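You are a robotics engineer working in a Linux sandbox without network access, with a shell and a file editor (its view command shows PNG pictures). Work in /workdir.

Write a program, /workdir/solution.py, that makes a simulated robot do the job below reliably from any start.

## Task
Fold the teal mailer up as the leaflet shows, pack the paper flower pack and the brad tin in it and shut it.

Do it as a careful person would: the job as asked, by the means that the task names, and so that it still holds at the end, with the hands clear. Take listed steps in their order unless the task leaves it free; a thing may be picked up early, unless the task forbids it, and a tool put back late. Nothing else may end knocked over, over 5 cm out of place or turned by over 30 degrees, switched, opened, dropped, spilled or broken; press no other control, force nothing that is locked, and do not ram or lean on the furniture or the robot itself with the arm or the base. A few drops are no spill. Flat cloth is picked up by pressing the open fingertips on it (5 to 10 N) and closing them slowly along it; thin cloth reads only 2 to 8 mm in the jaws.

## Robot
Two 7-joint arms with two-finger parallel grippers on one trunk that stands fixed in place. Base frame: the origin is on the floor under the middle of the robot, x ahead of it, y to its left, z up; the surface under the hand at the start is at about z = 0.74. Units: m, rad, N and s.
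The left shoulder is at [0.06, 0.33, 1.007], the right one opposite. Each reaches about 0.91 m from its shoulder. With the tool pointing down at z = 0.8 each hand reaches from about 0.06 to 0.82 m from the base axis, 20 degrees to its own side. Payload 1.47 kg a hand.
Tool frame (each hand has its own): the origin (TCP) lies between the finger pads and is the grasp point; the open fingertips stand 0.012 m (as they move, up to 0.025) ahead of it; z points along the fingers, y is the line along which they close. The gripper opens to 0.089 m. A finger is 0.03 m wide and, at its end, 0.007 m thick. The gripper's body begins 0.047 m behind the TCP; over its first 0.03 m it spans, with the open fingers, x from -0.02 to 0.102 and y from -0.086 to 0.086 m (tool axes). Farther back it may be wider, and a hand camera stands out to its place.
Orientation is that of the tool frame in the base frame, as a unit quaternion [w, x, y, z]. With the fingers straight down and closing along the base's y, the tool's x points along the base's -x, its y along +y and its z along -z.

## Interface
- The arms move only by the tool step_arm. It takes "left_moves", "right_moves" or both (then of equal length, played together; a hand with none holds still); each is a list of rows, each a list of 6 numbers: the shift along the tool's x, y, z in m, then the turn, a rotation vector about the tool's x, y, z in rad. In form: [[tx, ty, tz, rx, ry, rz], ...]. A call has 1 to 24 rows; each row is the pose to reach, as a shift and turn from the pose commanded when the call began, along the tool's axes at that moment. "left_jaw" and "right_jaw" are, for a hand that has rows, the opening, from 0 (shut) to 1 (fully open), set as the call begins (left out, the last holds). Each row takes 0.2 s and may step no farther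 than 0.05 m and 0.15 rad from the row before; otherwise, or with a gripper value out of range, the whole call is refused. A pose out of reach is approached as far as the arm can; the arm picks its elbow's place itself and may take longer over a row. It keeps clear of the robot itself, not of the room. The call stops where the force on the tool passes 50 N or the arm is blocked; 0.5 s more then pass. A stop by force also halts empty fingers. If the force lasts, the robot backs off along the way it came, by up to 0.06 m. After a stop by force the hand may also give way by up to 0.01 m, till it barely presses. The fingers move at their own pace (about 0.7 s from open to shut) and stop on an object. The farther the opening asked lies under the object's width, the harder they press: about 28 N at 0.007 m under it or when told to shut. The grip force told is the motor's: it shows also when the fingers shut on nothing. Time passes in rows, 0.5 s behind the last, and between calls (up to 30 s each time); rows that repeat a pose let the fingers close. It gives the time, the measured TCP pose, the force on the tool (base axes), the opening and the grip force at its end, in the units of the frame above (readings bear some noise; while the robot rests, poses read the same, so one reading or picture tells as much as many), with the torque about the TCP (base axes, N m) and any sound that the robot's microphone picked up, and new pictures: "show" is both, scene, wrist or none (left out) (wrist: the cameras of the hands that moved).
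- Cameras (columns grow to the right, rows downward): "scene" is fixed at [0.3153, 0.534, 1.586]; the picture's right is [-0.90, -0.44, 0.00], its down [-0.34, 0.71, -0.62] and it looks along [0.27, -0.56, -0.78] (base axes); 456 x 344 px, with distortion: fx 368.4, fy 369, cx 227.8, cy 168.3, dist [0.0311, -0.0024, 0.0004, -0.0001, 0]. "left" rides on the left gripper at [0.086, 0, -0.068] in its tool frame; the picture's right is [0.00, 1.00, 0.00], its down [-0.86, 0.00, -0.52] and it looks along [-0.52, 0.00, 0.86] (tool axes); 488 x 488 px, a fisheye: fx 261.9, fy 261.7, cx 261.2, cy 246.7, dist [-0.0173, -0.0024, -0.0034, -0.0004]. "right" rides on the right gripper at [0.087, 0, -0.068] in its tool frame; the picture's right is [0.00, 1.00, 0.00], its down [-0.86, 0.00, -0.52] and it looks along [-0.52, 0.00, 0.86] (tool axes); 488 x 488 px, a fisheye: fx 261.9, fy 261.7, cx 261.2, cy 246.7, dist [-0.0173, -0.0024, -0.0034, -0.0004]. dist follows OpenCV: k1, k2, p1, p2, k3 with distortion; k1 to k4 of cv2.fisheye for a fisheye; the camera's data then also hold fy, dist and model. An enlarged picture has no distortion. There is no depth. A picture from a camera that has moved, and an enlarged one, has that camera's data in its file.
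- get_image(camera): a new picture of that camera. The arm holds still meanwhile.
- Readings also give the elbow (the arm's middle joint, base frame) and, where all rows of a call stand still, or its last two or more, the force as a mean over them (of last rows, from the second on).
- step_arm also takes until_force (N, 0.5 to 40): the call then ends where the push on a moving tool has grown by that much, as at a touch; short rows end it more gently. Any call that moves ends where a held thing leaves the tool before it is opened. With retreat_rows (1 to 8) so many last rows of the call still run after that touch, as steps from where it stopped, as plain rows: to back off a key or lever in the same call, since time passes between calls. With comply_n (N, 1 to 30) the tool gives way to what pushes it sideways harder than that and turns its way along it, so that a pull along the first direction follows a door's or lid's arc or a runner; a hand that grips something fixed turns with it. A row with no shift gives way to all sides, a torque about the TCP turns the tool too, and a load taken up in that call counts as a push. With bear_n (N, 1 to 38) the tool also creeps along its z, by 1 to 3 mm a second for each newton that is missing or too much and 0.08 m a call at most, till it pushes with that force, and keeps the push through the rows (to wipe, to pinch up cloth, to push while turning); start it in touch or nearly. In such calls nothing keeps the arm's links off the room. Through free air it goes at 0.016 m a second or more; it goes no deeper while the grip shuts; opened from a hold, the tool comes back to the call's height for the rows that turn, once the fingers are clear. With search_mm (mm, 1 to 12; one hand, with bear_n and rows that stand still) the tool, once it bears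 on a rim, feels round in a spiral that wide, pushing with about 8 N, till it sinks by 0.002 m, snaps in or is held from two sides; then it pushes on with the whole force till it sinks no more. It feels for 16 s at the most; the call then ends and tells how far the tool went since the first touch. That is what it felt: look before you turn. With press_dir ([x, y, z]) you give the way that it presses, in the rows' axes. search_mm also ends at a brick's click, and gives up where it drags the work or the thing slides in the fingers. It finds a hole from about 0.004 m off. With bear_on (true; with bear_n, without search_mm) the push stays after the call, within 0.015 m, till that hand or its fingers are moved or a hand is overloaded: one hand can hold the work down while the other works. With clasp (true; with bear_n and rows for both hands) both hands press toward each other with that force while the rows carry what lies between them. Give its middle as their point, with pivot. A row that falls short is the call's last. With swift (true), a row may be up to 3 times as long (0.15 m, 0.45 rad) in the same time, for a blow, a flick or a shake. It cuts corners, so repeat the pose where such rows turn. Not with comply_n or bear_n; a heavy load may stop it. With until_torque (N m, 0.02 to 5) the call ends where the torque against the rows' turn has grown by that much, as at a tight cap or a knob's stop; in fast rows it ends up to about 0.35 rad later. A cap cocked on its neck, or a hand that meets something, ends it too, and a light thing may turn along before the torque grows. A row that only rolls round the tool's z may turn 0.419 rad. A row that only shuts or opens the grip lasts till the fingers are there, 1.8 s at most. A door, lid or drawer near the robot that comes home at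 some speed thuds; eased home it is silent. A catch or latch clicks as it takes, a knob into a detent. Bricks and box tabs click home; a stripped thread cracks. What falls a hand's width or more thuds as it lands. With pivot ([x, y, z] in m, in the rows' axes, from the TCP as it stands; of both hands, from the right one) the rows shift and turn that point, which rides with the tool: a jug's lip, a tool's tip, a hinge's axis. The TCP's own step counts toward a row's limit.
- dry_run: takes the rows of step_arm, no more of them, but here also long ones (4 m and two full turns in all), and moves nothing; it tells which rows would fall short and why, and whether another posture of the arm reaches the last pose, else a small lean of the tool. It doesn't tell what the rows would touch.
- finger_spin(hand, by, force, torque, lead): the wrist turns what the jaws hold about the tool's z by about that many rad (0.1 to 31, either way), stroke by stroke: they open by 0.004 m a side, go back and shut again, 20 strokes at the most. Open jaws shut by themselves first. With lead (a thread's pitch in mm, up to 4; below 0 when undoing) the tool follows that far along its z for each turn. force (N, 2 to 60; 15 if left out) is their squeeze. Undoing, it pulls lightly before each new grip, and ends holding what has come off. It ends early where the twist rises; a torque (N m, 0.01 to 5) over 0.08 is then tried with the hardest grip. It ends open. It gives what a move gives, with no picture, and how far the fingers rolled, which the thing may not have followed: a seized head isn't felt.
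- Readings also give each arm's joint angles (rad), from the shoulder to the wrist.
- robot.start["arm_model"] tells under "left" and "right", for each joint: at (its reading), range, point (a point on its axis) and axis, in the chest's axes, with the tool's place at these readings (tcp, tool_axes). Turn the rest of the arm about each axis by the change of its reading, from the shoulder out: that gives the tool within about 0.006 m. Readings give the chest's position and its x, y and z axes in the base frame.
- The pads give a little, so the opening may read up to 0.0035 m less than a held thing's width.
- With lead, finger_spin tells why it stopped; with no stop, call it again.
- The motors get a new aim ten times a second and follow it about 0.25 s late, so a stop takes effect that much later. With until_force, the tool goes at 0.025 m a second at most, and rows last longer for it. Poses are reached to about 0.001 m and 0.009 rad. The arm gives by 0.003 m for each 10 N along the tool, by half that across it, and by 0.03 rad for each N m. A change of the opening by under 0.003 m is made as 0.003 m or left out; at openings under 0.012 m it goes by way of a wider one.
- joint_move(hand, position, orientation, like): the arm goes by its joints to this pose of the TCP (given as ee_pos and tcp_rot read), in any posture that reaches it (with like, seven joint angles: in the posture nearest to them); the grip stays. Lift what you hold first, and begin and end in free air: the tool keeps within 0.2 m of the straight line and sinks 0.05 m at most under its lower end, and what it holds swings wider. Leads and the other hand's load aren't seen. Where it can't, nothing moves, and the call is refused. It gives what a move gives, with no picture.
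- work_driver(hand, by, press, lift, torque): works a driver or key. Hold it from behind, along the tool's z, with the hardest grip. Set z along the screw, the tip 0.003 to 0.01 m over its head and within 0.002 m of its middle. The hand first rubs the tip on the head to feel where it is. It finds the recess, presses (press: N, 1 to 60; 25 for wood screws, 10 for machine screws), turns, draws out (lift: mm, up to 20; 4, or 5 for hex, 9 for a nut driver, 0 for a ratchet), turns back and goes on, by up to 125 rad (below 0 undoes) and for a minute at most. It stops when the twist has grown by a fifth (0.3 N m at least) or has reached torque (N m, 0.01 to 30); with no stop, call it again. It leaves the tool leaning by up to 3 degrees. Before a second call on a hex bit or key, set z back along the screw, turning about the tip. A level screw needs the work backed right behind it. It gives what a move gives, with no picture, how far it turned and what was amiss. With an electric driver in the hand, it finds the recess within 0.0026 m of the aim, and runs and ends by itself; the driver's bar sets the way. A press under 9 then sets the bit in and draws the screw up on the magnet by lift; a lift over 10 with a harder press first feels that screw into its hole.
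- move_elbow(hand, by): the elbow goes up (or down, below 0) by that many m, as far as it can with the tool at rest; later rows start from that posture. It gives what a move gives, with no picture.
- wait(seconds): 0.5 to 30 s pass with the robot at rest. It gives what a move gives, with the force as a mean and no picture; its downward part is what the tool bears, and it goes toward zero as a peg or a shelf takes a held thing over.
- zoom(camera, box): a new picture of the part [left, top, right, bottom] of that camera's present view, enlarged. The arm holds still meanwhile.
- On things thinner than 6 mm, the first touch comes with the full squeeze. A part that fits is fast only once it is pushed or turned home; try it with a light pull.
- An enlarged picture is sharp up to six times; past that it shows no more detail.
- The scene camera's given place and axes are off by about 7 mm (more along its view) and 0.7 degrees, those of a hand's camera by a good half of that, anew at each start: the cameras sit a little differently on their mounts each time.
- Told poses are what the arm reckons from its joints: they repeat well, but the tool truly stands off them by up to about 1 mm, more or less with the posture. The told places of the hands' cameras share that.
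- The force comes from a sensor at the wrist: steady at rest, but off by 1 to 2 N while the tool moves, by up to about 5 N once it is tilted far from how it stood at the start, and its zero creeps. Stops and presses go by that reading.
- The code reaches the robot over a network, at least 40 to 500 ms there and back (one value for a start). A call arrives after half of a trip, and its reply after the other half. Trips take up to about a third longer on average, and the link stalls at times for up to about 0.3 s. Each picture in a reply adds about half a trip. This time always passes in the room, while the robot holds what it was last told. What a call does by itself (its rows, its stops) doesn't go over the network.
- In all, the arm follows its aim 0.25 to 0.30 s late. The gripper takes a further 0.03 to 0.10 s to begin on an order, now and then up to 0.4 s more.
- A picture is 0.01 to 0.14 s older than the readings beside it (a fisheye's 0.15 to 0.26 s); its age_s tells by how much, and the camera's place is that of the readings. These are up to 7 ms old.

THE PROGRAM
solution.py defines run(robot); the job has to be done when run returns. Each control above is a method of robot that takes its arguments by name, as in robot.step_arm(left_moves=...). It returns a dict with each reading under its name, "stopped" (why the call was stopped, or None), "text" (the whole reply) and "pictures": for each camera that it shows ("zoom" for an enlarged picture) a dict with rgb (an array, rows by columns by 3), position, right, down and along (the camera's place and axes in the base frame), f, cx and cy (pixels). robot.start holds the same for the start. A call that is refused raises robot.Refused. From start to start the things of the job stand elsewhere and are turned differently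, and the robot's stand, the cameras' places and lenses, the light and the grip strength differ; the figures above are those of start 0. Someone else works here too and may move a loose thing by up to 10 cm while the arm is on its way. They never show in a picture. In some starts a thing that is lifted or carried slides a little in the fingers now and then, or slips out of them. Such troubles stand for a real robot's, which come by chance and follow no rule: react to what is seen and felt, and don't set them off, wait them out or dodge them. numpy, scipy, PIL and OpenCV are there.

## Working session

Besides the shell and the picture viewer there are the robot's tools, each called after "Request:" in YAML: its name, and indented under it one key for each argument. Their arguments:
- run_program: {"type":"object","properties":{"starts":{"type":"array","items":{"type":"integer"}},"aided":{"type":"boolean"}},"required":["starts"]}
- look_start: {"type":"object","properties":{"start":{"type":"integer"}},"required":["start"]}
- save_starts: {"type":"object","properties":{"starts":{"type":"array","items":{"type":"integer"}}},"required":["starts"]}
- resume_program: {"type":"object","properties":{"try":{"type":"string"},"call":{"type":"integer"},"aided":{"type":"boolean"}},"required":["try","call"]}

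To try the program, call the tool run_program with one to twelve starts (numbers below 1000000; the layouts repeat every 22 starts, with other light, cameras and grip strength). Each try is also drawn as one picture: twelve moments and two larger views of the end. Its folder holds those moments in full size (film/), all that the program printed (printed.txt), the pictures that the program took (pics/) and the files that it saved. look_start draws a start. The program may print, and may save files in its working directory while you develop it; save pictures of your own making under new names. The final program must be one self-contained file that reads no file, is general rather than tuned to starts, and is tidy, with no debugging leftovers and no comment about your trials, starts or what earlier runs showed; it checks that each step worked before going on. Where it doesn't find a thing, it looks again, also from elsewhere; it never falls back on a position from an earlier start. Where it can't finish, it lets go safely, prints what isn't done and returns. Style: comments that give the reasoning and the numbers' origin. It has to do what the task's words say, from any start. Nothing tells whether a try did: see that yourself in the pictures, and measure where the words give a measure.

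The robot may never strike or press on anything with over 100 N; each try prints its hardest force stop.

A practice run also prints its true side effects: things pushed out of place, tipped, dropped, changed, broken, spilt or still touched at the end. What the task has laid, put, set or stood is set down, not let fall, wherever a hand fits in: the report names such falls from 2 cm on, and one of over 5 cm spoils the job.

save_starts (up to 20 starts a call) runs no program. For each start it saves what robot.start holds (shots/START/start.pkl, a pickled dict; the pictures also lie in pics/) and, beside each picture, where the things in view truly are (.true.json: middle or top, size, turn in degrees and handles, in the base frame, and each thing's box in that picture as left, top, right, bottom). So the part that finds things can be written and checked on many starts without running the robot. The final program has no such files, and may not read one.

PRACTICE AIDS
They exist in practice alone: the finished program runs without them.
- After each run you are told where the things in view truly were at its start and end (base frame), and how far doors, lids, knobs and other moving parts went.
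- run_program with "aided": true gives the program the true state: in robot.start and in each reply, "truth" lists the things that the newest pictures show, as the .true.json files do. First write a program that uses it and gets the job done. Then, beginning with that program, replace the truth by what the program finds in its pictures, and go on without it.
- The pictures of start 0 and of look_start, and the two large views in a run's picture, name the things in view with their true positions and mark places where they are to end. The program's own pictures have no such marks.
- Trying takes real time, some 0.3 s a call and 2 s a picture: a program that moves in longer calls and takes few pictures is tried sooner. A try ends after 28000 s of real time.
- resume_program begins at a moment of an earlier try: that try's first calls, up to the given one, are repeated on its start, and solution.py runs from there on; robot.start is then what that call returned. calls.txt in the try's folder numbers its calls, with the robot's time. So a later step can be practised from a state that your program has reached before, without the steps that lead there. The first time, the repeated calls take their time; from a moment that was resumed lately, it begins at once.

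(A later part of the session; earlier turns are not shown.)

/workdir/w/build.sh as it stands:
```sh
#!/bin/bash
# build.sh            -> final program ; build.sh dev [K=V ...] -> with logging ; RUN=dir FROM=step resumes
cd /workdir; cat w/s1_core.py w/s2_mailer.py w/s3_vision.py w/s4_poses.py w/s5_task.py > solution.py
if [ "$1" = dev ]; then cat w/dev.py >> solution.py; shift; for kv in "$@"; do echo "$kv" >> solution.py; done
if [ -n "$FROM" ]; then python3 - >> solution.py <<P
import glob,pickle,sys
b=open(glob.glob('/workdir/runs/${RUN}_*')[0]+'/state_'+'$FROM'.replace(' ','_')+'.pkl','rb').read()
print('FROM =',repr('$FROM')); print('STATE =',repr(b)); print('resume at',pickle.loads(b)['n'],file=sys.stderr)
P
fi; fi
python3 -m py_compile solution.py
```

```bash
cd /workdir && wc -l w/s*.py w/dev.py w/build.sh && cat w/s1_core.py
```

```text
  231 w/s1_core.py
  116 w/s2_mailer.py
  275 w/s3_vision.py
  179 w/s4_poses.py
  522 w/s5_task.py
   18 w/seeds.py
   17 w/summ.py
  117 w/dev.py
   11 w/build.sh
 1486 total
"""Fold the teal mailer, pack the paper flower pack and the brad tin in it and shut it.

The job follows the leaflet: front and back wall up, ears in, side walls up and over till
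their tabs click, things in, wings and flap in, lid down.  Folded card springs back to about
0.55 of the angle that it was bent by, so every crease is either bent well past its place or
held there by one hand till the other has locked it.

Every step starts from a look with both wrist cameras, to which a hinged model of the mailer
is fitted, and ends with another look that tells whether the step has to be done again.

Lengths are in mm, angles in degrees, forces in N; a pose is a 4 x 4 matrix.
"""
import cv2
import numpy as np
from scipy.spatial.transform import Rotation

HANDS = ("left", "right")
SIDE = {"left": 1, "right": -1}
OTHER = {"left": "right", "right": "left"}


class Miss(Exception):
    """A move or a check went wrong; the step may be begun again."""


class Failure(Exception):
    """A step can't be done."""


# ---------------------------------------------------------------------------------------------
# Geometry
# ---------------------------------------------------------------------------------------------

X, Y, Z = np.eye(3)


def sin(degrees):
    return np.sin(np.radians(degrees))


def cos(degrees):
    return np.cos(np.radians(degrees))


def vec(*values):
    return np.array(values, float)


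def unit(vectors):
    return vectors / np.linalg.norm(vectors, axis=-1, keepdims=True)


def wrap(degrees, period=360):
    return (degrees + period / 2) % period - period / 2


def rigid(axes, origin):
    pose = np.eye(4)
    pose[:3, :3], pose[:3, 3] = axes, origin
    return pose


def shift(x=0.0, y=0.0, z=0.0):
    return rigid(np.eye(3), (x, y, z))


def turn(axis, degrees, about=(0, 0, 0)):
    """The turn about a unit axis through a point."""
    axes = cv2.Rodrigues(np.radians(degrees) * np.asarray(axis, float))[0]
    return rigid(axes, about - axes @ about)


def apply(pose, points):
    return np.asarray(points) @ pose[:3, :3].T + pose[:3, 3]


def difference(start, end):
    """Shift and rotation vector (rad) from one pose to another, along the first one's axes."""
    step = np.linalg.inv(start) @ end
    return step[:3, 3], Rotation.from_matrix(step[:3, :3]).as_rotvec()


def moved(pose, offset, rotvec):
    """The inverse of difference."""
    return pose @ rigid(cv2.Rodrigues(np.asarray(rotvec, float))[0], offset)


def sweep(first, last, most):
    """Evenly spaced values from first to last, no more than `most` apart."""
    return np.linspace(first, last, int(np.ceil(abs(last - first) / most)) + 1)


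# ---------------------------------------------------------------------------------------------
# Arms
# ---------------------------------------------------------------------------------------------

WIDE_OPEN = 88.8        # the gap that fully open jaws read
ROW_SHIFT = 45          # a row may take 50 mm ...
ROW_TURN = 0.13         # ... and 0.15 rad
ROWS_PER_CALL = 24

# A joint move swings the tool about, so it is made only here, well beside and above the mailer.
PARKING = {hand: vec(445, SIDE[hand] * 250, 950) for hand in HANDS}

# Joint angles at the parking place from which the rows of each kind of work stay inside the
# joint ranges, found with the arm model.  The arms are mirror images, so one set serves both.
POSTURES = {
    "side": [-0.22, -0.03, -0.07, 2.35, 0.97, 1.4, -2.35],
    "fork": [0.63, -0.64, -0.52, 2.84, -1.47, 0.35, -0.19],
    "swing": [-1.9, 1.31, 1.63, 2.58, -0.2, 0.73, -1.82],
    "vise": [-0.03, -0.05, -0.09, 2.22, -2.54, -0.73, -2.16],
    "far": [0.27, -0.24, -0.06, 2.34, -0.02, 1.04, 0.22],
    "near": [-1.2, 1.15, 1.85, 2.1, -0.85, 1.65, -2.2],
    "roll": [-1.27, 1.48, 1.74, 1.89, 2.63, -1.09, 0.46],
    "wing": [-1.4, 1.77, 2.01, 2.28, -1.08, 1.63, -0.6],
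    "flap": [-0.27, 0.09, -0.1, 2.32, 1.05, 1.5, 0.75],
    "press": [0.09, -0.24, 0.1, 2.34, 0.03, 1.04, 1.75],
}


class Arms:
    """Moves the tools along paths of poses in the base frame."""

    def __init__(self, robot):
        self.robot = robot
        self.reading = robot.start
        self.aim = {hand: self.tcp(hand) for hand in HANDS}
        self.heard = ""

    def tcp(self, hand):
        w, x, y, z = self.reading[hand + "_tcp_rot"]
        return rigid(Rotation.from_quat([x, y, z, w]).as_matrix(),
                     1000 * np.array(self.reading[hand + "_ee_pos"]))

    def gap(self, hand):
        return 1000 * self.reading[hand + "_finger_gap"]

    def force(self, hand):
        return np.array(self.reading[hand + "_wrist_force"])

    def resync(self, hand, always=False):
        """Rows count from the pose last commanded, which the robot changes after stops and
        presses.  Where the tool bears no load, the measured pose is that pose, give or take
        the 1 mm and 0.009 rad to which poses are reached."""
        offset, rotvec = difference(self.aim[hand], self.tcp(hand))
        if always or np.linalg.norm(offset) > 2 or np.linalg.norm(rotvec) > 0.018:
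            self.aim[hand] = self.tcp(hand)

    def move(self, paths, step=ROW_SHIFT, jaws=None, dwell=0, **options):
        """Run the hands through their paths in lockstep, at most `step` per row, and rest for
        `dwell` rows.  `jaws` are gaps.  Raises Miss where a call stops or falls short."""
        rows = self._rows(paths, step, dwell)
        for first in range(0, len(next(iter(rows.values()))), ROWS_PER_CALL):
            call = dict(options)
            for hand, poses in rows.items():
                part = poses[first:first + ROWS_PER_CALL]
                steps = [difference(self.aim[hand], pose) for pose in part]
                call[hand + "_moves"] = [np.r_[s / 1000, r].tolist() for s, r in steps]
                if jaws and hand in jaws:
                    call[hand + "_jaw"] = float(min(1.0, jaws[hand] / WIDE_OPEN))
                self.aim[hand] = part[-1]
            self._call(self.robot.step_arm, list(rows), **call)

    def _rows(self, paths, step, dwell):
        rows = {hand: [self.aim[hand]] for hand in paths}
        for index in range(max(len(path) for path in paths.values())):
            legs = {hand: difference(rows[hand][-1], path[min(index, len(path) - 1)])
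                    for hand, path in paths.items()}
            count = max(max(np.linalg.norm(s) / step, np.linalg.norm(r) / ROW_TURN, 1)
                        for s, r in legs.values())
            count = int(np.ceil(count - 1e-6))
            for hand, (s, r) in legs.items():
                start = rows[hand][-1]
                rows[hand] += [moved(start, s * k / count, r * k / count)
                               for k in range(1, count + 1)]
        return {hand: poses[1:] + poses[-1:] * dwell for hand, poses in rows.items()}

    def _call(self, control, hands, **arguments):
        try:
            self.reading = control(**arguments)
            lines = self.reading["text"].splitlines()
            self.heard += " ".join(line for line in lines if line.startswith("heard"))
            trouble = self.reading["stopped"] or " ".join(
                line for line in lines if "out of reach" in line)
        except self.robot.Refused as refusal:
            trouble = f"refused: {refusal}"
        if trouble:
            for hand in hands:
                self.resync(hand, always=True)
            raise Miss(trouble)

    def touch(self, hand, pose):
        """Creep toward a pose till the tool meets something."""
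        try:
            self.move({hand: [pose]}, step=2, until_force=3)
        except Miss:
            if self.reading["stopped"]:
                return
            raise
        raise Miss(f"the {hand} hand touched nothing")

    def set_jaws(self, jaws, dwell=3):
        self.move({hand: [self.aim[hand]] for hand in jaws}, jaws=jaws, dwell=dwell)

    def travel(self, goals, posture, jaws):
        """Bring free hands to their goals by way of the parking place and a posture."""
        for hand in goals:
            self.resync(hand)
        try:
            self.move({hand: self._way(self.aim[hand], rigid(self.aim[hand][:3, :3], PARKING[hand]))
                       for hand in goals})
        except Miss:
            # Falling short on a joint limit does no harm here, for the joint move makes it up.
            if self.reading["stopped"]:
                raise
        for hand, goal in goals.items():
            x, y, z, w = Rotation.from_matrix(goal[:3, :3]).as_quat().tolist()
            self.aim[hand] = rigid(goal[:3, :3], PARKING[hand])
            self._call(self.robot.joint_move, [hand], hand=hand, like=POSTURES[posture],
                       position=(PARKING[hand] / 1000).tolist(), orientation=[w, x, y, z])
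            self.resync(hand)
        self.move({hand: self._way(self.aim[hand], goal) for hand, goal in goals.items()},
                  jaws=dict.fromkeys(goals, jaws), dwell=1)
        for hand in goals:
            self.resync(hand)

    @staticmethod
    def _way(start, goal):
        """Up, across and down; 40 under the parking place clears all but the upright lid."""
        height = PARKING["left"][2] - 40
        return [shift(z=max(0, height - pose[2, 3])) @ pose for pose in (start, goal)] + [goal]
```

```bash
cd /workdir && cat w/s2_mailer.py w/s4_poses.py
```

```text
# ---------------------------------------------------------------------------------------------
# The mailer
#
# Its frame stands on the table under the middle of its floor: u (x) points toward the lid and
# v (y) to the left.  The outline is measured from enlarged pictures of the flat blank.
# A "shape" is a dict of the frame's place (x, y, z, yaw), the pitch of the floor about the back
# hinge and the angle by which each panel is folded up from its parent.
# ---------------------------------------------------------------------------------------------

CARD = 2.8                  # thickness; the hinges lie halfway through it
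FLOOR_U, FLOOR_V = 53.5, 88.3
WALL = 61                   # height of the walls, from hinge to hinge or edge
WALL_V = 85                 # half the length of the front and back wall
EAR_V = 135                 # outer edge of the flat ears
STRIP_U = 55                # half the width of the strips that make the side walls
TOP = 6.7                   # between outer and inner side wall
LID, LID_V = 104, 77
LID_U = FLOOR_U + WALL      # hinge of the flat lid
FLAP_U = LID_U + LID


class Panel:
    """A rigid piece of card.  `outline` is where it lies in the flat blank, and begins with the
    two ends of its hinge; `folds` numbers the sides that are hinges rather than cut edges."""

    def __init__(self, name, parent, outline, folds):
        self.name, self.parent = name, parent
        corners = np.c_[np.array(outline, float), np.full(len(outline), CARD / 2)]
        sense = np.sign(np.cross(corners, np.roll(corners, -1, 0))[:, 2].sum())
        self.pivot = corners[0]
        self.axis = sense * unit(corners[1] - corners[0])
        points, tangents, cut, border = [], [], [], []
        for side, (a, b) in enumerate(zip(corners, np.roll(corners, -1, 0))):
            count = int(np.ceil(np.linalg.norm(b - a) / 6))
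            points += [a + (b - a) * (k + 0.5) / count for k in range(count)]
            border += [a + (b - a) * k / count for k in range(0, count, 4)]
            tangents += [sense * unit(b - a)] * count
            cut += [side not in folds] * count
        self.points, self.tangents = np.array(points), np.array(tangents)
        self.cut, self.border = np.array(cut), np.array(border)
        self.corner = corners[:, :2].min(0) - 2
        self.raster = np.zeros(np.int32(np.ptp(corners[:, :2], axis=0)[::-1] + 5), np.uint8)
        cv2.fillPoly(self.raster, [np.int32(np.round(corners[:, :2] - self.corner))], 1)

    def covers(self, points):
        """Which of these points of the flat blank's plane lie on the panel."""
        cells = np.clip(np.round(points[:, :2] - self.corner), 0, vec(*self.raster.shape)[::-1] - 1)
        return self.raster[cells[:, 1].astype(int), cells[:, 0].astype(int)] > 0


def build_panels():
    def both_sides(half):
        """An outline from its left half, which begins at the hinge."""
        return [(half[0][0], -half[0][1])] + half + [(u, -v) for u, v in half[:0:-1]]

    front_edge = -FLOOR_U - WALL
    notch = [(front_edge + 11 * sin(a), 11 * cos(a)) for a in (0, 35, 70)]
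    flap_corner = [(249.5 + 25 * sin(a), 48 + 25 * cos(a)) for a in (0, 22, 45, 68, 90)]
    panels = [
        Panel("floor", None, both_sides([(FLOOR_U, FLOOR_V), (-FLOOR_U, FLOOR_V)]), range(4)),
        Panel("front wall", "floor",
              both_sides([(-FLOOR_U, WALL_V), (front_edge, WALL_V)] + notch), (0, 1, 9)),
        Panel("back wall", "floor", both_sides([(FLOOR_U, WALL_V), (LID_U, WALL_V)]), range(4)),
        Panel("lid", "back wall", both_sides([(LID_U, LID_V), (FLAP_U, LID_V)]), range(4)),
        Panel("flap", "lid", both_sides([(FLAP_U, 73)] + flap_corner), (0,)),
    ]
    ear = [(57, WALL_V), (112, WALL_V), (110, 111), (96, EAR_V), (61, EAR_V), (57, EAR_V - 4)]
    wing = [(LID_U + along, LID_V + out) for along, out in
            ((97, 0), (2, 0), (3, 7), (7, 15), (13, 24), (21, 33), (33, 43), (47, 53), (79, 53))]
    outer, inner = FLOOR_V + WALL, FLOOR_V + WALL + TOP

    def band(v0, u0, v1, u1):
        return [(-u0, v0), (u0, v0), (u1, v1), (-u1, v1)]

    for hand in HANDS:
        for name, parent, outline, folds in (
                ("front ear", "front wall", [(-u, v) for u, v in ear], (0,)),
                ("back ear", "back wall", ear, (0,)),
                ("wing", "lid", wing, (0,)),
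                ("outer wall", "floor", band(FLOOR_V, STRIP_U, outer, STRIP_U), (0, 2)),
                ("wall top", f"{hand} outer wall", band(outer, STRIP_U, inner, STRIP_U), (0, 2)),
                ("inner wall", f"{hand} wall top", band(inner, 51, 216, 48), (0,))):
            panels.append(Panel(f"{hand} {name}", parent,
                                [(u, SIDE[hand] * v) for u, v in outline], folds))
    return panels


PANELS = build_panels()
PLACE = ("x", "y", "yaw")


def flat_shape(x, y, z, yaw):
    return {"x": x, "y": y, "z": z, "yaw": yaw, "pitch": 0.0,
            **{panel.name: 0.0 for panel in PANELS[1:]}}


def frame_of(shape):
    return shift(shape["x"], shape["y"], shape["z"]) @ turn(Z, shape["yaw"])


def panel_poses(shape):
    """For each panel, what takes it from the flat blank to the base frame."""
    poses = {"floor": frame_of(shape) @ turn(Y, shape["pitch"], (FLOOR_U, 0, CARD / 2))}
    for panel in PANELS[1:]:
        poses[panel.name] = poses[panel.parent] @ turn(panel.axis, shape[panel.name], panel.pivot)
    return poses


def distance_to_blank(shape, points):
    """How far points (x, y) are from the flat blank's outline; zero on the blank."""
    local = apply(np.linalg.inv(frame_of(shape)), np.c_[points, np.zeros(len(points))])[:, :2]
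    outline = np.vstack([panel.points[:, :2] for panel in PANELS])
    distance = np.linalg.norm(local[:, None] - outline, axis=2).min(1)
    return np.where(np.any([panel.covers(local) for panel in PANELS], 0), 0, distance)


# ---------------------------------------------------------------------------------------------
# Tool poses, in the mailer's frame unless said otherwise
#
# Shut fingers are stiff and make a tip of 30 x 13.  Open ones yield at about 3 N on their backs,
# so anything firmer than that is done with shut fingers or between the pads.
# ---------------------------------------------------------------------------------------------

TIP = 25                    # shut fingertips ahead of the TCP
FINGER_WIDTH, FINGER_THICKNESS = 30, 6.5


def tip_offset(gap):
    """The fingers swing on 55 mm links, so their tips draw back as they open."""
    return vec(0, 0, np.sqrt(55 ** 2 - (gap / 2 - 8.5) ** 2) - 54.4)


def facing(back, camera):
    """Tool axes with the hand toward `back` of the tips and its camera on the side `camera`."""
    z = -unit(vec(*back))
    x = unit(camera - z * (z @ camera))
    return np.c_[x, np.cross(z, x), z]


def tilted(hand, outward, camera, toward_robot=0):
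    """Tool axes that lean to the hand's own side, that lean swung round toward the robot."""
    return facing((-sin(outward) * sin(toward_robot), SIDE[hand] * sin(outward) * cos(toward_robot),
                   cos(outward)), camera)


def tool(point, axes, offset=(0, 0, 0)):
    """The pose that puts the tip, or the place `offset` from it in tool axes, on a point."""
    return rigid(axes, point - axes @ (TIP * Z + offset))


def backed(pose, distance):
    return pose @ shift(z=-distance)


def survey_pose(hand, x, y):
    """Base frame: as the hand starts, but tilted so that its camera sees the table's edge too."""
    return rigid(facing((sin(15), 0, cos(15)), -X), (x, SIDE[hand] * y, 1050))


def viewpoint(hand, x=510, y=200, z=930):
    """Base frame: sees the mailer from the side, where every wall's lean shows."""
    return tool(vec(x, SIDE[hand] * y, z), tilted(hand, 62, Z))


def corner_pose(hand, end, clearance, z):
    """Shut tip in the corner between a side strip and the back (end 1) or front (-1) ear."""
    return tool(vec(end * (STRIP_U + FINGER_WIDTH / 2 + clearance),
                    SIDE[hand] * (EAR_V + FINGER_THICKNESS + clearance), z), facing(Z, X))


def wall_grip(hand, fold, slant, v, camera, pitch=0, height=35):
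    """Pinch on the front wall, `height` from its hinge.  The hand stands in the wall's plane,
    `slant` to the side; `pitch` raises the floor about the back hinge."""
    along = vec(-cos(pitch + fold), 0, sin(pitch + fold))
    outward = SIDE[hand] * Y
    hinge = vec(FLOOR_U - 2 * FLOOR_U * cos(pitch), 0, CARD / 2 + 2 * FLOOR_U * sin(pitch))
    return tool(hinge + v * outward + height * along,
                facing(cos(slant) * along + sin(slant) * outward,
                       camera * (sin(slant) * along - cos(slant) * outward)))


# In line with the wall, to get a finger under it; from the side, to swing the floor over the
# lid; from above, to hold the mailer with room for the other hand.
FORK = {"slant": 0, "v": 55, "camera": 1}
SWING = {"slant": 65, "v": 65, "camera": 1}
VISE = {"slant": 20, "v": 45, "camera": -1}


def ear_pose(hand, u, v, z=30, toward_robot=0):
    """The shut tip's upper corner, low enough to pass under the leaning back wall."""
    return tool(vec(u, SIDE[hand] * v, z), tilted(hand, 55, Z, toward_robot), (13, 0, -3))


def ear_push(hand, end, fold):
    """The tip behind the back (end 1) or front (-1) ear, 38 from its hinge.  The back wall
    gives way outward by up to 19 late in the fold; the tip follows it, clear of the wing."""
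    hinge_u, swing = FLOOR_U, 0
    if end > 0:
        hinge_u += 1.5 + 19 * np.clip((fold - 100) / 80, 0, 1)
        swing = 25 * np.clip((fold - 70) / 70, 0, 1)
    return ear_pose(hand, end * (hinge_u - 38 * sin(fold) + 6 * cos(fold)),
                    WALL_V + 38 * cos(fold) + 6 * sin(fold), toward_robot=swing)


def wedge_pose(hand, lean, radius=58.3, rock=0):
    """The shut tip's rear corner on the back ear's chamfer, the back wall leaning out by `lean`.
    The chamfer lies about 59 from the wall's hinge, 56 degrees above the floor, and nearly square
    to that radius: so the tip presses on it and rolls the wall upright by friction."""
    tilt = 10.5 - lean + rock
    point = vec(FLOOR_U - radius * cos(55.8 + lean), SIDE[hand] * 82,
                CARD / 2 + radius * sin(55.8 + lean))
    return tool(point, facing((-sin(tilt), SIDE[hand] * sin(8), cos(tilt)), -X), (-16, 0, 0.6))


def side_grip(hand, z=14):
    """Pinch on both ears of a side at once, or on its finished wall; it leans off the lid."""
    return tool(vec(0, SIDE[hand] * WALL_V, z), facing((-sin(11), 0, cos(11)), -X))


ROLL_GAP = 36               # the jaws' opening while they roll a side strip over the ears


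def roll_pose(hand, v, z, tilt, gap, pad):
    """Tip of the inner (pad 1) or outer (-1) pad, or of both (0), at a place in the side's cross
    section.  At u = -16 the hand clears the wing."""
    v, z = vec(v, z) + pad * gap / 2 * vec(cos(tilt), -sin(tilt))
    return tool(vec(-16, SIDE[hand] * v, z), tilted(hand, tilt, -X), tip_offset(gap))


def strip_push(hand, outer, inner, reach, tilt, lift=0):
    """The inner finger's back under the inner wall, `reach` from its hinge.  `outer` is the outer
    wall's slope, `inner` the fold from there on and `lift` the slope of the floor."""
    def toward(angle):
        return vec(cos(angle), sin(angle))

    point = (vec(-FLOOR_V, CARD / 2) + 2 * FLOOR_V * toward(lift) + WALL * toward(outer)
             + TOP * toward(outer + inner / 2) + reach * toward(outer + inner)
             + 5 * toward(outer + inner - 90) + 3.5 * toward(-tilt))
    return roll_pose(hand, *point, tilt, ROLL_GAP, 1)


def thing_grip(x, y, z, heading, camera, width):
    """Grip across a flat thing that stands at height z, with the camera away from the robot (1)
    or toward it (-1).  The lean keeps the hand off the lid; the tips stay 4 off the ground."""
    along = vec(cos(heading), sin(heading), 0)
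    return tool(vec(x, y, z + 7), facing(cos(10) * Z - sin(10) * along, camera * along),
                tip_offset(width))


class Lid:
    """Poses on the lid; its `lean` counts from upright (0) to shut (90)."""

    def __init__(self, shape):
        wall = shape["back wall"]
        self.hinge = vec(FLOOR_U + WALL * cos(wall), 0, CARD / 2 + WALL * sin(wall))
        self.lean = wall + shape["lid"] - 90

    @staticmethod
    def axes(lean):
        """Along the lid, and out of its inner face."""
        return vec(-sin(lean), 0, cos(lean)), vec(-cos(lean), 0, -sin(lean))

    def wing_grip(self, hand, fold, lean):
        """Near the wing's root, so that the fingers stay above the side wall as the wing enters."""
        along, inward = self.axes(lean)
        outward = SIDE[hand] * Y
        wing = cos(fold) * outward + sin(fold) * inward
        return tool(self.hinge + 70 * along + LID_V * outward + 22 * wing,
                    facing(cos(25) * along + sin(25) * wing, sin(25) * along - cos(25) * wing))

    def flap_grip(self, hand, fold):
        along, inward = self.axes(self.lean)
        outward = SIDE[hand] * Y
        flap = cos(fold) * along + sin(fold) * inward
        return tool(self.hinge + LID * along + 50 * outward + 28 * flap,
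                    facing(cos(65) * flap + sin(65) * outward, cos(65) * outward - sin(65) * flap))

    def press(self, hand, lean, lever=48):
        """The upright shut tip on the lid, which its edge on the robot's side meets first."""
        along, inward = self.axes(lean)
        axes = facing(Z, SIDE[hand] * Y)
        edge = -np.sign(axes[0, 1]) * 5 * np.clip((90 - lean) / 15, 0, 1)
        return tool(self.hinge + lever * along - CARD / 2 * inward + 5 * SIDE[hand] * Y,
                    axes, (0, edge, 0))

    def flap_push(self, hand, lean, fold, reach=42, clearance=0):
        """The shut tip on the flap's outer face, leaning away from the hand on the lid."""
        along, inward = self.axes(lean)
        flap = cos(fold) * along + sin(fold) * inward
        outside = sin(fold) * along - cos(fold) * inward
        point = (self.hinge + LID * along + reach * flap + (CARD / 2 + 5 + clearance) * outside
                 + 10 * SIDE[hand] * Y)
        return tool(point, facing((-sin(40), 0, cos(40)), -SIDE[hand] * Y), (0, 0, -4))
```

```bash
cd /workdir && cat w/s5_task.py
```

```text
# ---------------------------------------------------------------------------------------------
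# The job
# ---------------------------------------------------------------------------------------------

TRIES = 4
TABLE_Z = 740               # as the task gives it; a touch corrects it
WALLS = ("front wall", "back wall")
LID_PARTS = ("lid", "flap", "left wing", "right wing")


def ears(hand):
    return f"{hand} front ear", f"{hand} back ear"


def strip(hand):
    return f"{hand} outer wall", f"{hand} wall top", f"{hand} inner wall"


class Job:
    def __init__(self, robot):
        self.arms = Arms(robot)
        self.mounts = {hand: np.zeros(6) for hand in HANDS}
        self.shape = None
        self.edge = None
        # Side by side, each clear of the wings (|v| 74) and of the fingers that set the next down.
        self.things = [Thing("paper flower pack", 75, 46, pink, 41),
                       Thing("brad tin", 49, 49, gold, -18)]

    def steps(self):
        """In order: what is to be done, how, the joints that it moves and what shows it done."""
        def over(angle, *joints):
            return lambda: all(self.shape[joint] > angle for joint in joints)

        yield "front wall up", self.raise_front_wall, WALLS[:1], over(55, "front wall")
        yield "back wall up", self.raise_back_wall, ("pitch",) + WALLS, self.back_wall_stands
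        for hand in HANDS:
            yield (f"{hand} ears in", lambda: self.fold_ears(hand), WALLS + ears(hand),
                   over(85, *ears(hand)))
        for hand in HANDS[::-1]:
            yield (f"{hand} side wall locked", lambda: self.fold_side(hand), WALLS + strip(hand),
                   over(78, *WALLS, strip(hand)[0]))
        for thing in self.things:
            yield f"{thing.name} packed", lambda: self.pack(thing), (), lambda: self.packed(thing)
        yield "flap creased", self.crease_flap, LID_PARTS, over(35, "flap")
        yield "lid shut", self.shut_lid, LID_PARTS, over(82, "lid", "flap")

    def run(self):
        self.survey()
        for name, action, joints, done in self.steps():
            for _ in range(TRIES):
                try:
                    action()
                except Miss as miss:
                    print(f"{name}: {miss}")
                    self.let_go()
                self.look(joints)
                if done():
                    break
            else:
                raise Failure(name)

    # -- Moves in the mailer's frame --------------------------------------------------------

    def move(self, paths, **options):
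        frame = frame_of(self.shape)
        self.arms.move({hand: [frame @ pose for pose in path] for hand, path in paths.items()},
                       **options)

    def travel(self, goals, posture, jaws):
        frame = frame_of(self.shape)
        self.arms.travel({hand: frame @ pose for hand, pose in goals.items()}, posture, jaws)

    def pinch(self, hand, pose, posture, jaws=30, standoff=60):
        """Slide open fingers over card, ready to stop if they meet its edge, and shut them."""
        self.travel({hand: backed(pose, standoff)}, posture, jaws)
        self.move({hand: [pose]}, until_force=8)
        self.shut_on_card(hand)

    def shut_on_card(self, hand):
        self.arms.set_jaws({hand: 0})

    def unpinch(self, hand, standoff=70):
        self.arms.set_jaws({hand: max(24, self.arms.gap(hand) + 14)}, dwell=1)
        self.arms.move({hand: [backed(self.arms.aim[hand], standoff)]}, step=20)

    def pin(self, hand, point, axes, posture, force):
        """Hold flat card down with the shut tip, till the hand is next moved."""
        self.travel({hand: tool(point + 40 * Z, axes)}, posture, 0)
        self.move({hand: [tool(point + 12 * Z, axes)]}, step=8)
        self.arms.touch(hand, frame_of(self.shape) @ tool(point - 6 * Z, axes))
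        self.arms.move({hand: [self.arms.aim[hand]]}, dwell=4, bear_n=force, bear_on=True,
                       press_dir=(-self.arms.aim[hand][2, :3]).tolist())
        self.arms.resync(hand)

    def lift_off(self, hand, height=40):
        self.arms.move({hand: [shift(z=height) @ self.arms.aim[hand]]}, step=15)
        self.arms.resync(hand)

    def let_go(self):
        """Open each hand and draw it back along its fingers."""
        for hand in HANDS:
            if self.arms.tcp(hand)[2, 3] < PARKING[hand][2] - 50:
                try:
                    self.unpinch(hand)
                except Miss as miss:
                    print(f"letting go: {miss}")

    # -- Looking ------------------------------------------------------------------------------

    def views(self, hands=HANDS):
        return [View(hand, self.arms.robot.get_image(camera=hand)["pictures"][hand],
                     self.mounts[hand]) for hand in hands]

    def survey(self):
        """Find the blank and the table's edge.  The blank's known outline, seen from two
        directions, also shows how each camera sits on its mount."""
        for x, y in ((530, 180), (600, 300), (480, 140)):
            self.arms.travel({hand: survey_pose(hand, x, y) for hand in HANDS}, "near", WIDE_OPEN)
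            above = self.views()
            self.shape = find_blank(above, TABLE_Z)
            if self.shape is None:
                continue
            self.arms.travel({hand: viewpoint(hand) for hand in HANDS}, "side", WIDE_OPEN)
            self.shape, match = fine_fit(above + self.views(), self.shape, (), self.mounts)
            self.edge = find_table_edge(above, self.shape)
            for thing in self.things:
                thing.place = thing.find(above, TABLE_Z)
            if match > 0.6 and self.edge is not None:
                return
        raise Failure("the flat mailer found")

    def look(self, joints):
        """With both hands free: the mailer's place and these of its joints."""
        for place in ((510, 200, 930), (540, 260, 1010)):
            self.arms.travel({hand: viewpoint(hand, *place) for hand in HANDS}, "side", WIDE_OPEN)
            views = self.views()
            shape, match = fine_fit(views, rough_fit(views, self.shape, joints), joints)
            if match > 0.6:
                self.shape = shape
                return
        raise Failure("the mailer found again")

    def check_back_wall(self):
        """The strip's back edge passes between the wing and the ear's corner only while the back
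        wall stands within about 2.5 degrees of 88."""
        self.shape, _ = fine_fit(self.views(), self.shape, WALLS[1:])
        if not 85.5 < self.shape["back wall"] < 91:
            raise Miss(f"the back wall stands at {self.shape['back wall']:.0f} degrees")

    # -- Where the work is done -------------------------------------------------------------

    def station(self, name):
        """Square to the robot on its middle line: with the front wall over the table's edge, near
        enough to reach across the lid, or far enough out for the hands to pass the trunk."""
        x = {"edge": self.edge + FLOOR_U + 16,
             "swing": 450,
             "fold": max(495, self.edge + 75)}[name]
        return {"x": x, "y": 0.0, "yaw": 0.0}

    def way_to(self, place):
        """Shapes along the straight way from where the mailer is."""
        return [{**self.shape, **{name: (1 - k) * self.shape[name] + k * place[name]
                                  for name in PLACE}} for k in np.linspace(0, 1, 9)]

    def is_at(self, place):
        return all(abs(self.shape[name] - place[name]) < limit
                   for name, limit in zip(PLACE, (6, 20, 4)))

    # -- The things ---------------------------------------------------------------------------

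    def spot_for(self, thing, shapes):
        """The nearest place where a thing is clear of the blank in all these shapes, and of the
        hands, which roll the sides low over the table up to 50 beyond the mailer's middle."""
        side = SIDE[thing.hand]
        spots = np.array([thing.place[:2]] + [(x, side * y) for x in range(600, 700, 10)
                                               for y in range(240, 500, 10)])
        margin = thing.length / 2 + 20
        clear = (spots[:, 0] > self.station("fold")["x"] + 50 + margin) & (np.abs(spots[:, 1]) > 235)
        clear &= np.linalg.norm(spots - (60, side * 330), axis=1) < 640
        for shape in shapes:
            clear &= distance_to_blank(shape, spots) > margin
        if not clear.any():
            raise Failure(f"room found for the {thing.name}")
        return min(spots[clear], key=lambda spot: np.linalg.norm(spot - thing.place[:2]))

    def grip_pose(self, thing, camera, place=None):
        x, y, heading = thing.place if place is None else place
        if thing.length == thing.width:
            heading = 0
        return thing_grip(x, y, self.shape["z"], heading, camera, thing.width)

    def search(self, thing):
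        """Look down on the table from one place after another."""
        for x, y in ((520, 300), (520, -300), (460, 480), (460, -480), (520, 100)):
            hand = "left" if y > 0 else "right"
            self.arms.travel({hand: rigid(facing(Z, -X), (x, y, 1040))}, "near", WIDE_OPEN)
            thing.place = thing.find(self.views([hand]), self.shape["z"])
            if thing.place is not None:
                return
        raise Failure(f"the {thing.name} found")

    def pick(self, thing, camera):
        """Hover over a thing till a picture finds it where the hand is, then take it."""
        hand, posture = thing.hand, "far" if camera > 0 else "near"
        self.arms.travel({hand: shift(z=110) @ self.grip_pose(thing, camera)}, posture, WIDE_OPEN)
        for _ in range(TRIES):
            thing.place = thing.find(self.views([hand]), self.shape["z"])
            if thing.place is None:
                raise Miss(f"the {thing.name} isn't where it was")
            hover = shift(z=45) @ self.grip_pose(thing, camera)
            offset, rotvec = difference(self.arms.aim[hand], hover)
            self.arms.move({hand: [hover]}, dwell=1)
            if np.linalg.norm(offset) < 6 and np.linalg.norm(rotvec) < 0.1:
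                break
        self.arms.move({hand: [self.grip_pose(thing, camera)]}, until_force=5,
                       jaws={hand: thing.width + 26})
        self.arms.set_jaws({hand: thing.width - 6})
        self.check_grip(hand, thing)
        return hand

    def check_grip(self, hand, thing):
        if abs(self.arms.gap(hand) - thing.width + 1) > 3.5:
            raise Miss(f"the {thing.name} isn't in the jaws")

    def set_down(self, hand, thing, pose):
        self.arms.move({hand: [shift(z=6) @ pose]}, until_force=5)
        try:
            self.arms.touch(hand, shift(z=-3) @ pose)
        except Miss:
            pass
        self.arms.set_jaws({hand: thing.width + 5})

    def set_aside(self, thing, spot):
        hand = self.pick(thing, 1)
        goal = self.grip_pose(thing, 1, (*spot, 0))
        self.arms.move({hand: [shift(z=9) @ pose for pose in (self.arms.aim[hand], goal)]}, step=20)
        self.check_grip(hand, thing)
        self.set_down(hand, thing, goal)
        thing.place = vec(*spot, 0)
        self.lift_off(hand)

    def tidy(self, thing, shapes=()):
        """Leave a thing out of the way, and lying so that it can be packed."""
        if thing.place is None:
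            self.search(thing)
        spot = self.spot_for(thing, shapes)
        askew = thing.length > thing.width and abs(thing.place[2]) > 20
        if askew or np.linalg.norm(spot - thing.place[:2]) > 0:
            self.set_aside(thing, spot)

    def pack(self, thing):
        """The finger links are too wide to take a thing farther than 20 from the middle, so the
        shut tip pushes it the rest of the way."""
        if thing.place is None:
            self.search(thing)
        if thing.length > thing.width and abs(thing.place[2]) > 20:
            self.tidy(thing)
        hand = self.pick(thing, -1)
        v = np.clip(thing.slot, -18, 18)
        inside = frame_of(self.shape) @ thing_grip(2, v, CARD, 0, -1, thing.width)
        self.arms.move({hand: [shift(z=WALL + 15) @ pose for pose in (self.arms.aim[hand], inside)]},
                       step=25)
        self.check_grip(hand, thing)
        self.set_down(hand, thing, inside)
        self.lift_off(hand, WALL + 15)
        if v != thing.slot:
            def tip(centre, z):
                behind = np.sign(v) * (thing.width / 2 + FINGER_THICKNESS)
                return thing_grip(2, centre - behind, z, 0, -1, 0)

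            self.move({hand: [tip(0.6 * v, WALL)]}, jaws={hand: 0}, dwell=2)
            self.move({hand: [tip(0.6 * v, CARD)]}, until_force=5)
            self.move({hand: [tip(thing.slot, CARD)]}, until_force=5)
            self.move({hand: [tip(thing.slot - 0.2 * v, CARD), tip(0, WALL + 20)]}, step=20)

    def packed(self, thing):
        return True

    # -- Front and back wall ----------------------------------------------------------------

    def bring_to_edge(self):
        """Friction alone doesn't move the blank truly, so two shut tips, just off the table, cage
        it by opposite corners and carry it."""
        way = self.way_to(self.station("edge"))
        for thing in self.things:
            self.tidy(thing, way + [{**self.shape, **self.station("fold")}])
        self.look(())
        way = self.way_to(self.station("edge"))

        def corners(end, clearance, heights):
            return {hand: corner_pose(hand, end * SIDE[hand], clearance, heights[hand])
                    for hand in HANDS}

        def level(z):
            return dict.fromkeys(HANDS, z)

        def strain(end):
            tips = {hand: (frame_of(self.shape) @ pose)[:2, 3]
                    for hand, pose in corners(end, 6, level(0)).items()}
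            return max(np.linalg.norm(tip - (60, SIDE[hand] * 330))
                       + 1000 * (tip[0] < self.edge + 5) for hand, tip in tips.items())

        end = min((1, -1), key=strain)
        self.travel(corners(end, 6, level(40)), "far", 0)
        self.move({hand: [pose] for hand, pose in corners(end, 6, level(7)).items()}, until_force=5)
        heights = {}
        for hand, pose in corners(end, 6, level(-6)).items():
            self.arms.touch(hand, frame_of(self.shape) @ pose)
            heights[hand] = apply(self.arms.tcp(hand), TIP * Z)[2] - self.shape["z"] + 0.4
            self.lift_off(hand, 7)
        self.move({hand: [pose] for hand, pose in corners(end, 6, heights).items()}, step=4)
        self.move({hand: [pose] for hand, pose in corners(end, 0.5, heights).items()}, step=3)
        self.arms.move({hand: [frame_of(shape) @ pose for shape in way]
                        for hand, pose in corners(end, 0.5, heights).items()}, step=8)
        self.shape = way[-1]
        self.move({hand: [corners(end, 6, heights)[hand], corners(end, 6, level(30))[hand]]
                   for hand in HANDS}, step=10)
        self.look(())

    def raise_front_wall(self):
        """The right hand pins the floor.  The left one hooks a finger under the overhanging wall,
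        lets its edge ride into the jaws and pinches it."""
        if not self.is_at(self.station("edge")):
            self.bring_to_edge()
        if not self.is_at(self.station("edge")):
            raise Miss("the blank isn't at the table's edge")
        self.pin("right", vec(15, -45, CARD), tilted("right", 15, X), "far", 22)

        def fork(under, height=26):
            return (shift(*(-under * vec(sin(45), 0, cos(45))))
                    @ wall_grip("left", 45, height=height, **FORK))

        self.travel({"left": shift(-15, 0, 60) @ fork(30)}, "fork", 50)
        self.move({"left": [shift(x=-15) @ fork(30)]}, until_force=6)
        self.move({"left": [fork(28), fork(0), fork(0, 35)]}, step=6)
        self.shut_on_card("left")
        self.move({"left": [wall_grip("left", fold, **FORK) for fold in sweep(45, 90, 7)]})
        self.move({"right": [tool(vec(*point), tilted("right", 15, X))
                             for point in ((15, -45, 35), (15, -200, 120))]}, step=30)
        self.move({"left": [wall_grip("left", fold, **FORK)
                            for fold in np.r_[sweep(90, 125, 7), sweep(125, 90, 7)]]})
        self.release_front_wall("left", FORK, "swing")

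    def grip_front_wall(self, hand, grip, posture):
        fold, pitch = self.shape["front wall"], self.shape["pitch"]
        self.pinch(hand, wall_grip(hand, fold, pitch=pitch, **grip), posture, 36, 80)
        self.move({hand: [wall_grip(hand, fold + k * (90 - fold), pitch=(1 - k) * pitch, **grip)
                          for k in np.linspace(0, 1, 8)]}, step=15)
        self.shape.update({"front wall": 90, "pitch": 0})

    def carry(self, hand, grip, station):
        self.shape.update(self.station(station))
        self.move({hand: [wall_grip(hand, 90, **grip)]}, step=10)

    def release_front_wall(self, hand, grip, station):
        """Ease the wall back to where it rests, so that it doesn't snap from the fingers."""
        self.carry(hand, grip, station)
        self.move({hand: [wall_grip(hand, fold, **grip) for fold in sweep(90, 70, 7)]})
        self.unpinch(hand)
        self.shape["front wall"] = 68

    def raise_back_wall(self):
        """With the flap pinned, the floor is swung over onto the lid by its front wall, which
        unfolds meanwhile to spare the wrist.  Bent by 143, the back wall then rests at about 67."""
        self.grip_front_wall("right", SWING, "swing")
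        self.carry("right", SWING, "swing")
        self.pin("left", vec(248, 35, CARD), tilted("left", 15, Y), "press", 12)

        def swing(first, last):
            self.move({"right": [wall_grip("right", 90 - 58 * pitch / 140, pitch=pitch, **SWING)
                                 for pitch in sweep(first, last, 5)]}, step=15)

        swing(0, 143)
        swing(143, 80)
        self.move({"left": [tool(vec(*point), tilted("left", 15, Y)) for point in
                            ((248, 35, 25), (248, 200, 60), (100, 260, 150))]})
        swing(80, 0)
        self.shape["back wall"] = 67
        self.release_front_wall("right", SWING, "fold")

    def back_wall_stands(self):
        return self.shape["back wall"] > 55 and abs(self.shape["pitch"]) < 5

    # -- Ears and sides -----------------------------------------------------------------------

    def fold_ears(self, hand):
        """Each ear is swept almost onto its wall, from where it springs back to about 95."""
        holder = OTHER[hand]
        self.grip_front_wall(holder, VISE, "vise")
        self.carry(holder, VISE, "fold")
        self.travel({hand: ear_pose(hand, 95, 180, 60)}, "side", 0)
        for end, u, most in ((1, 95, 170), (-1, -75, 165)):
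            self.move({hand: [ear_pose(hand, u, 170), ear_pose(hand, u, 122)]}, step=12)
            self.move({hand: [ear_push(hand, end, fold) for fold in sweep(-10, most, 9)]}, step=8)
            self.move({hand: [ear_push(hand, end, fold) for fold in sweep(most, 70, 12)]
                       + [ear_pose(hand, end * 25, 170, 45)]}, step=15)
        self.shape.update({"back wall": 62, **dict.fromkeys(ears(hand), 95)})
        self.release_front_wall(holder, VISE, "fold")

    def square_walls(self, hand):
        """This hand rights the back wall and wedges both walls; the other one then leaves the
        front wall and pinches the far ears together, which holds the walls up."""
        holder = OTHER[hand]
        self.grip_front_wall(holder, VISE, "vise")
        self.carry(holder, VISE, "fold")
        lean = 90 - self.shape["back wall"]
        self.travel({hand: shift(x=-20) @ wedge_pose(hand, lean, 100)}, "near", 0)
        self.move({hand: [wedge_pose(hand, lean, 66)]}, until_force=6)
        wedged = shift(z=-2) @ wedge_pose(hand, 1.5, rock=4.5)
        self.move({hand: [wedge_pose(hand, angle) for angle in sweep(lean, 1.5, 5)] + [wedged]},
                  step=3)
        self.unpinch(holder, 80)
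        self.pinch(holder, side_grip(holder), "near", 40, 80)
        self.move({hand: [shift(z=32) @ wedged, shift(-20, 80 * SIDE[hand], 72) @ wedged]}, step=20)
        self.shape.update(dict.fromkeys(WALLS, 88))
        self.arms.travel({hand: viewpoint(hand)}, "side", WIDE_OPEN)
        self.check_back_wall()

    def fold_side(self, hand):
        holder = OTHER[hand]
        first = self.shape[strip(holder)[0]] < 78
        if first:
            self.square_walls(hand)
        else:
            self.pinch(holder, side_grip(holder), "near", 30, 80)

        def tipped(lift):
            """The holder tips the mailer about its own side, to make room under the strip."""
            return turn(X, SIDE[hand] * lift, (0, SIDE[holder] * FLOOR_V, 0)) @ side_grip(holder)

        under = shift(z=-14) @ strip_push(hand, 15, 0, 45, 62, 15)
        self.travel({hand: shift(0, SIDE[hand] * 50, 84) @ under}, "roll", ROLL_GAP)
        self.move({holder: [tipped(lift) for lift in (5, 10, 15)]})
        self.move({hand: [shift(y=SIDE[hand] * 45) @ under, under]}, step=12)
        shares = np.linspace(0, 1, 11)
        self.move({holder: [tipped(15 * (1 - k)) for k in shares],
                   hand: [shift(z=-14 * (1 - k)) @ strip_push(hand, 15 + 35 * k, 0, 45, 62, 15 * (1 - k))
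                          for k in shares]})
        self.shape[strip(hand)[0]] = 50
        if first:
            self.check_back_wall()

        # The outer wall comes up, then the inner wall goes over till the jaws straddle both.
        self.move({hand: [strip_push(hand, 50 + 40 * k, 0, 45, 62 - 17 * k) for k in shares]
                   + [strip_push(hand, 90, 45 * k, 45 - 9 * k, 45 - 7 * k) for k in shares]
                   + [strip_push(hand, 90, 45 + 45 * k, 36 - 9 * k, 38 - 8 * k) for k in shares]})
        self.move({hand: [roll_pose(hand, 90.2, z, tilt, ROLL_GAP, -1)
                          for z, tilt in ((44, 24), (34, 14), (24, 4), (8, 0))]}, step=3)
        # Gripped this low, the tabs are squeezed across the floor to their slots.
        for gap in (26, 18, 10, 0):
            self.move({hand: [roll_pose(hand, 90, 8, 0, max(gap + 2, 9), -1)]},
                      jaws={hand: gap}, step=3, dwell=2)
        self.arms.set_jaws({hand: 24}, dwell=1)
        self.lift_off(hand, 70)
        # A press of about 17 N on the wall's top clicks them home.
        self.arms.set_jaws({hand: 0}, dwell=2)
        self.move({hand: [roll_pose(hand, 82, z, 0, 0, 0) for z in (66, 57)]}, step=3)
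        self.move({hand: [roll_pose(hand, 85, 90, 0, 0, 0)]}, step=10)
        self.unpinch(holder, 80)
        self.shape.update(dict.fromkeys(strip(hand), 90))

    # -- Lid ----------------------------------------------------------------------------------

    def crease_flap(self):
        """The left hand holds the lid by its wing.  Bent by 100, the flap rests at about 50."""
        lid = Lid(self.shape)
        self.pinch("left", lid.wing_grip("left", self.shape["left wing"], lid.lean), "wing")
        self.pinch("right", lid.flap_grip("right", self.shape["flap"]), "flap")
        folds = np.r_[sweep(self.shape["flap"], 100, 7), sweep(100, 52, 7)]
        self.move({"right": [lid.flap_grip("right", fold) for fold in folds]})
        self.unpinch("right")
        self.unpinch("left")
        self.shape["flap"] = 50

    def shut_lid(self):
        """Both hands fold the wings in and lower the lid by them.  The lid would spring up again,
        so the right hand takes it over from above before the left one goes to tuck the flap."""
        lid = Lid(self.shape)
        for hand in HANDS:
            self.pinch(hand, lid.wing_grip(hand, self.shape[hand + " wing"], lid.lean), "wing")
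        self.move({hand: [lid.wing_grip(hand, (1 - k) * self.shape[hand + " wing"] + k * 92,
                                        (1 - k) * lid.lean) for k in np.linspace(0, 1, 16)]
                   + [lid.wing_grip(hand, 92, lean) for lean in sweep(0, 54, 5)]
                   + [lid.wing_grip(hand, 88, 54)] for hand in HANDS})

        def leave_wing(hand):
            beside = shift(y=3 * SIDE[hand]) @ lid.wing_grip(hand, 88, 54)
            away = shift(y=47 * SIDE[hand]) @ backed(beside, 42)
            self.move({hand: [beside]}, jaws={hand: 22}, dwell=1)
            self.move({hand: [backed(beside, 42), away, shift(z=70) @ away]}, step=12)

        # From a lean of 50 on, the tip's friction also keeps the mailer from sliding away.
        leave_wing("right")
        self.travel({"right": shift(z=30) @ lid.press("right", 56)}, "press", 0)
        self.move({"right": [lid.press("right", 56)]}, step=5)
        leave_wing("left")
        self.arms.resync("left")
        self.move({"left": [lid.flap_push("left", 56, 50, clearance=30)]}, jaws={"left": 0})
        # The flap passes over the front wall at a lean of 56, and is inside it from 60 on.
        tuck = ([(56, fold, 42) for fold in sweep(50, 112, 12)]
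                + [(60, 112, 40), (66, 110, 32), (72, 105, 23)])
        self.move({"left": [lid.flap_push("left", *stage) for stage in tuck],
                   "right": [lid.press("right", stage[0]) for stage in tuck]}, step=5)
        clear = lid.flap_push("left", *tuck[-1], clearance=30)
        self.move({"left": [clear, shift(0, 120, 60) @ clear]}, step=20)
        self.move({"right": [lid.press("right", lean) for lean in (78, 84)]}, step=3)
        home = lid.press("right", 90, 88)
        self.move({"right": [shift(z=15) @ lid.press("right", 90), shift(z=15) @ home,
                             shift(z=-2) @ home]}, step=4)
        self.lift_off("right", 60)
        self.shape.update({"lid": 180 - self.shape["back wall"], **dict.fromkeys(LID_PARTS[1:], 90)})


def run(robot):
    job = Job(robot)
    try:
        job.run()
    except (Failure, Miss) as trouble:
        job.let_go()
        print(f"Not done: {trouble}, and what comes after it.")
```

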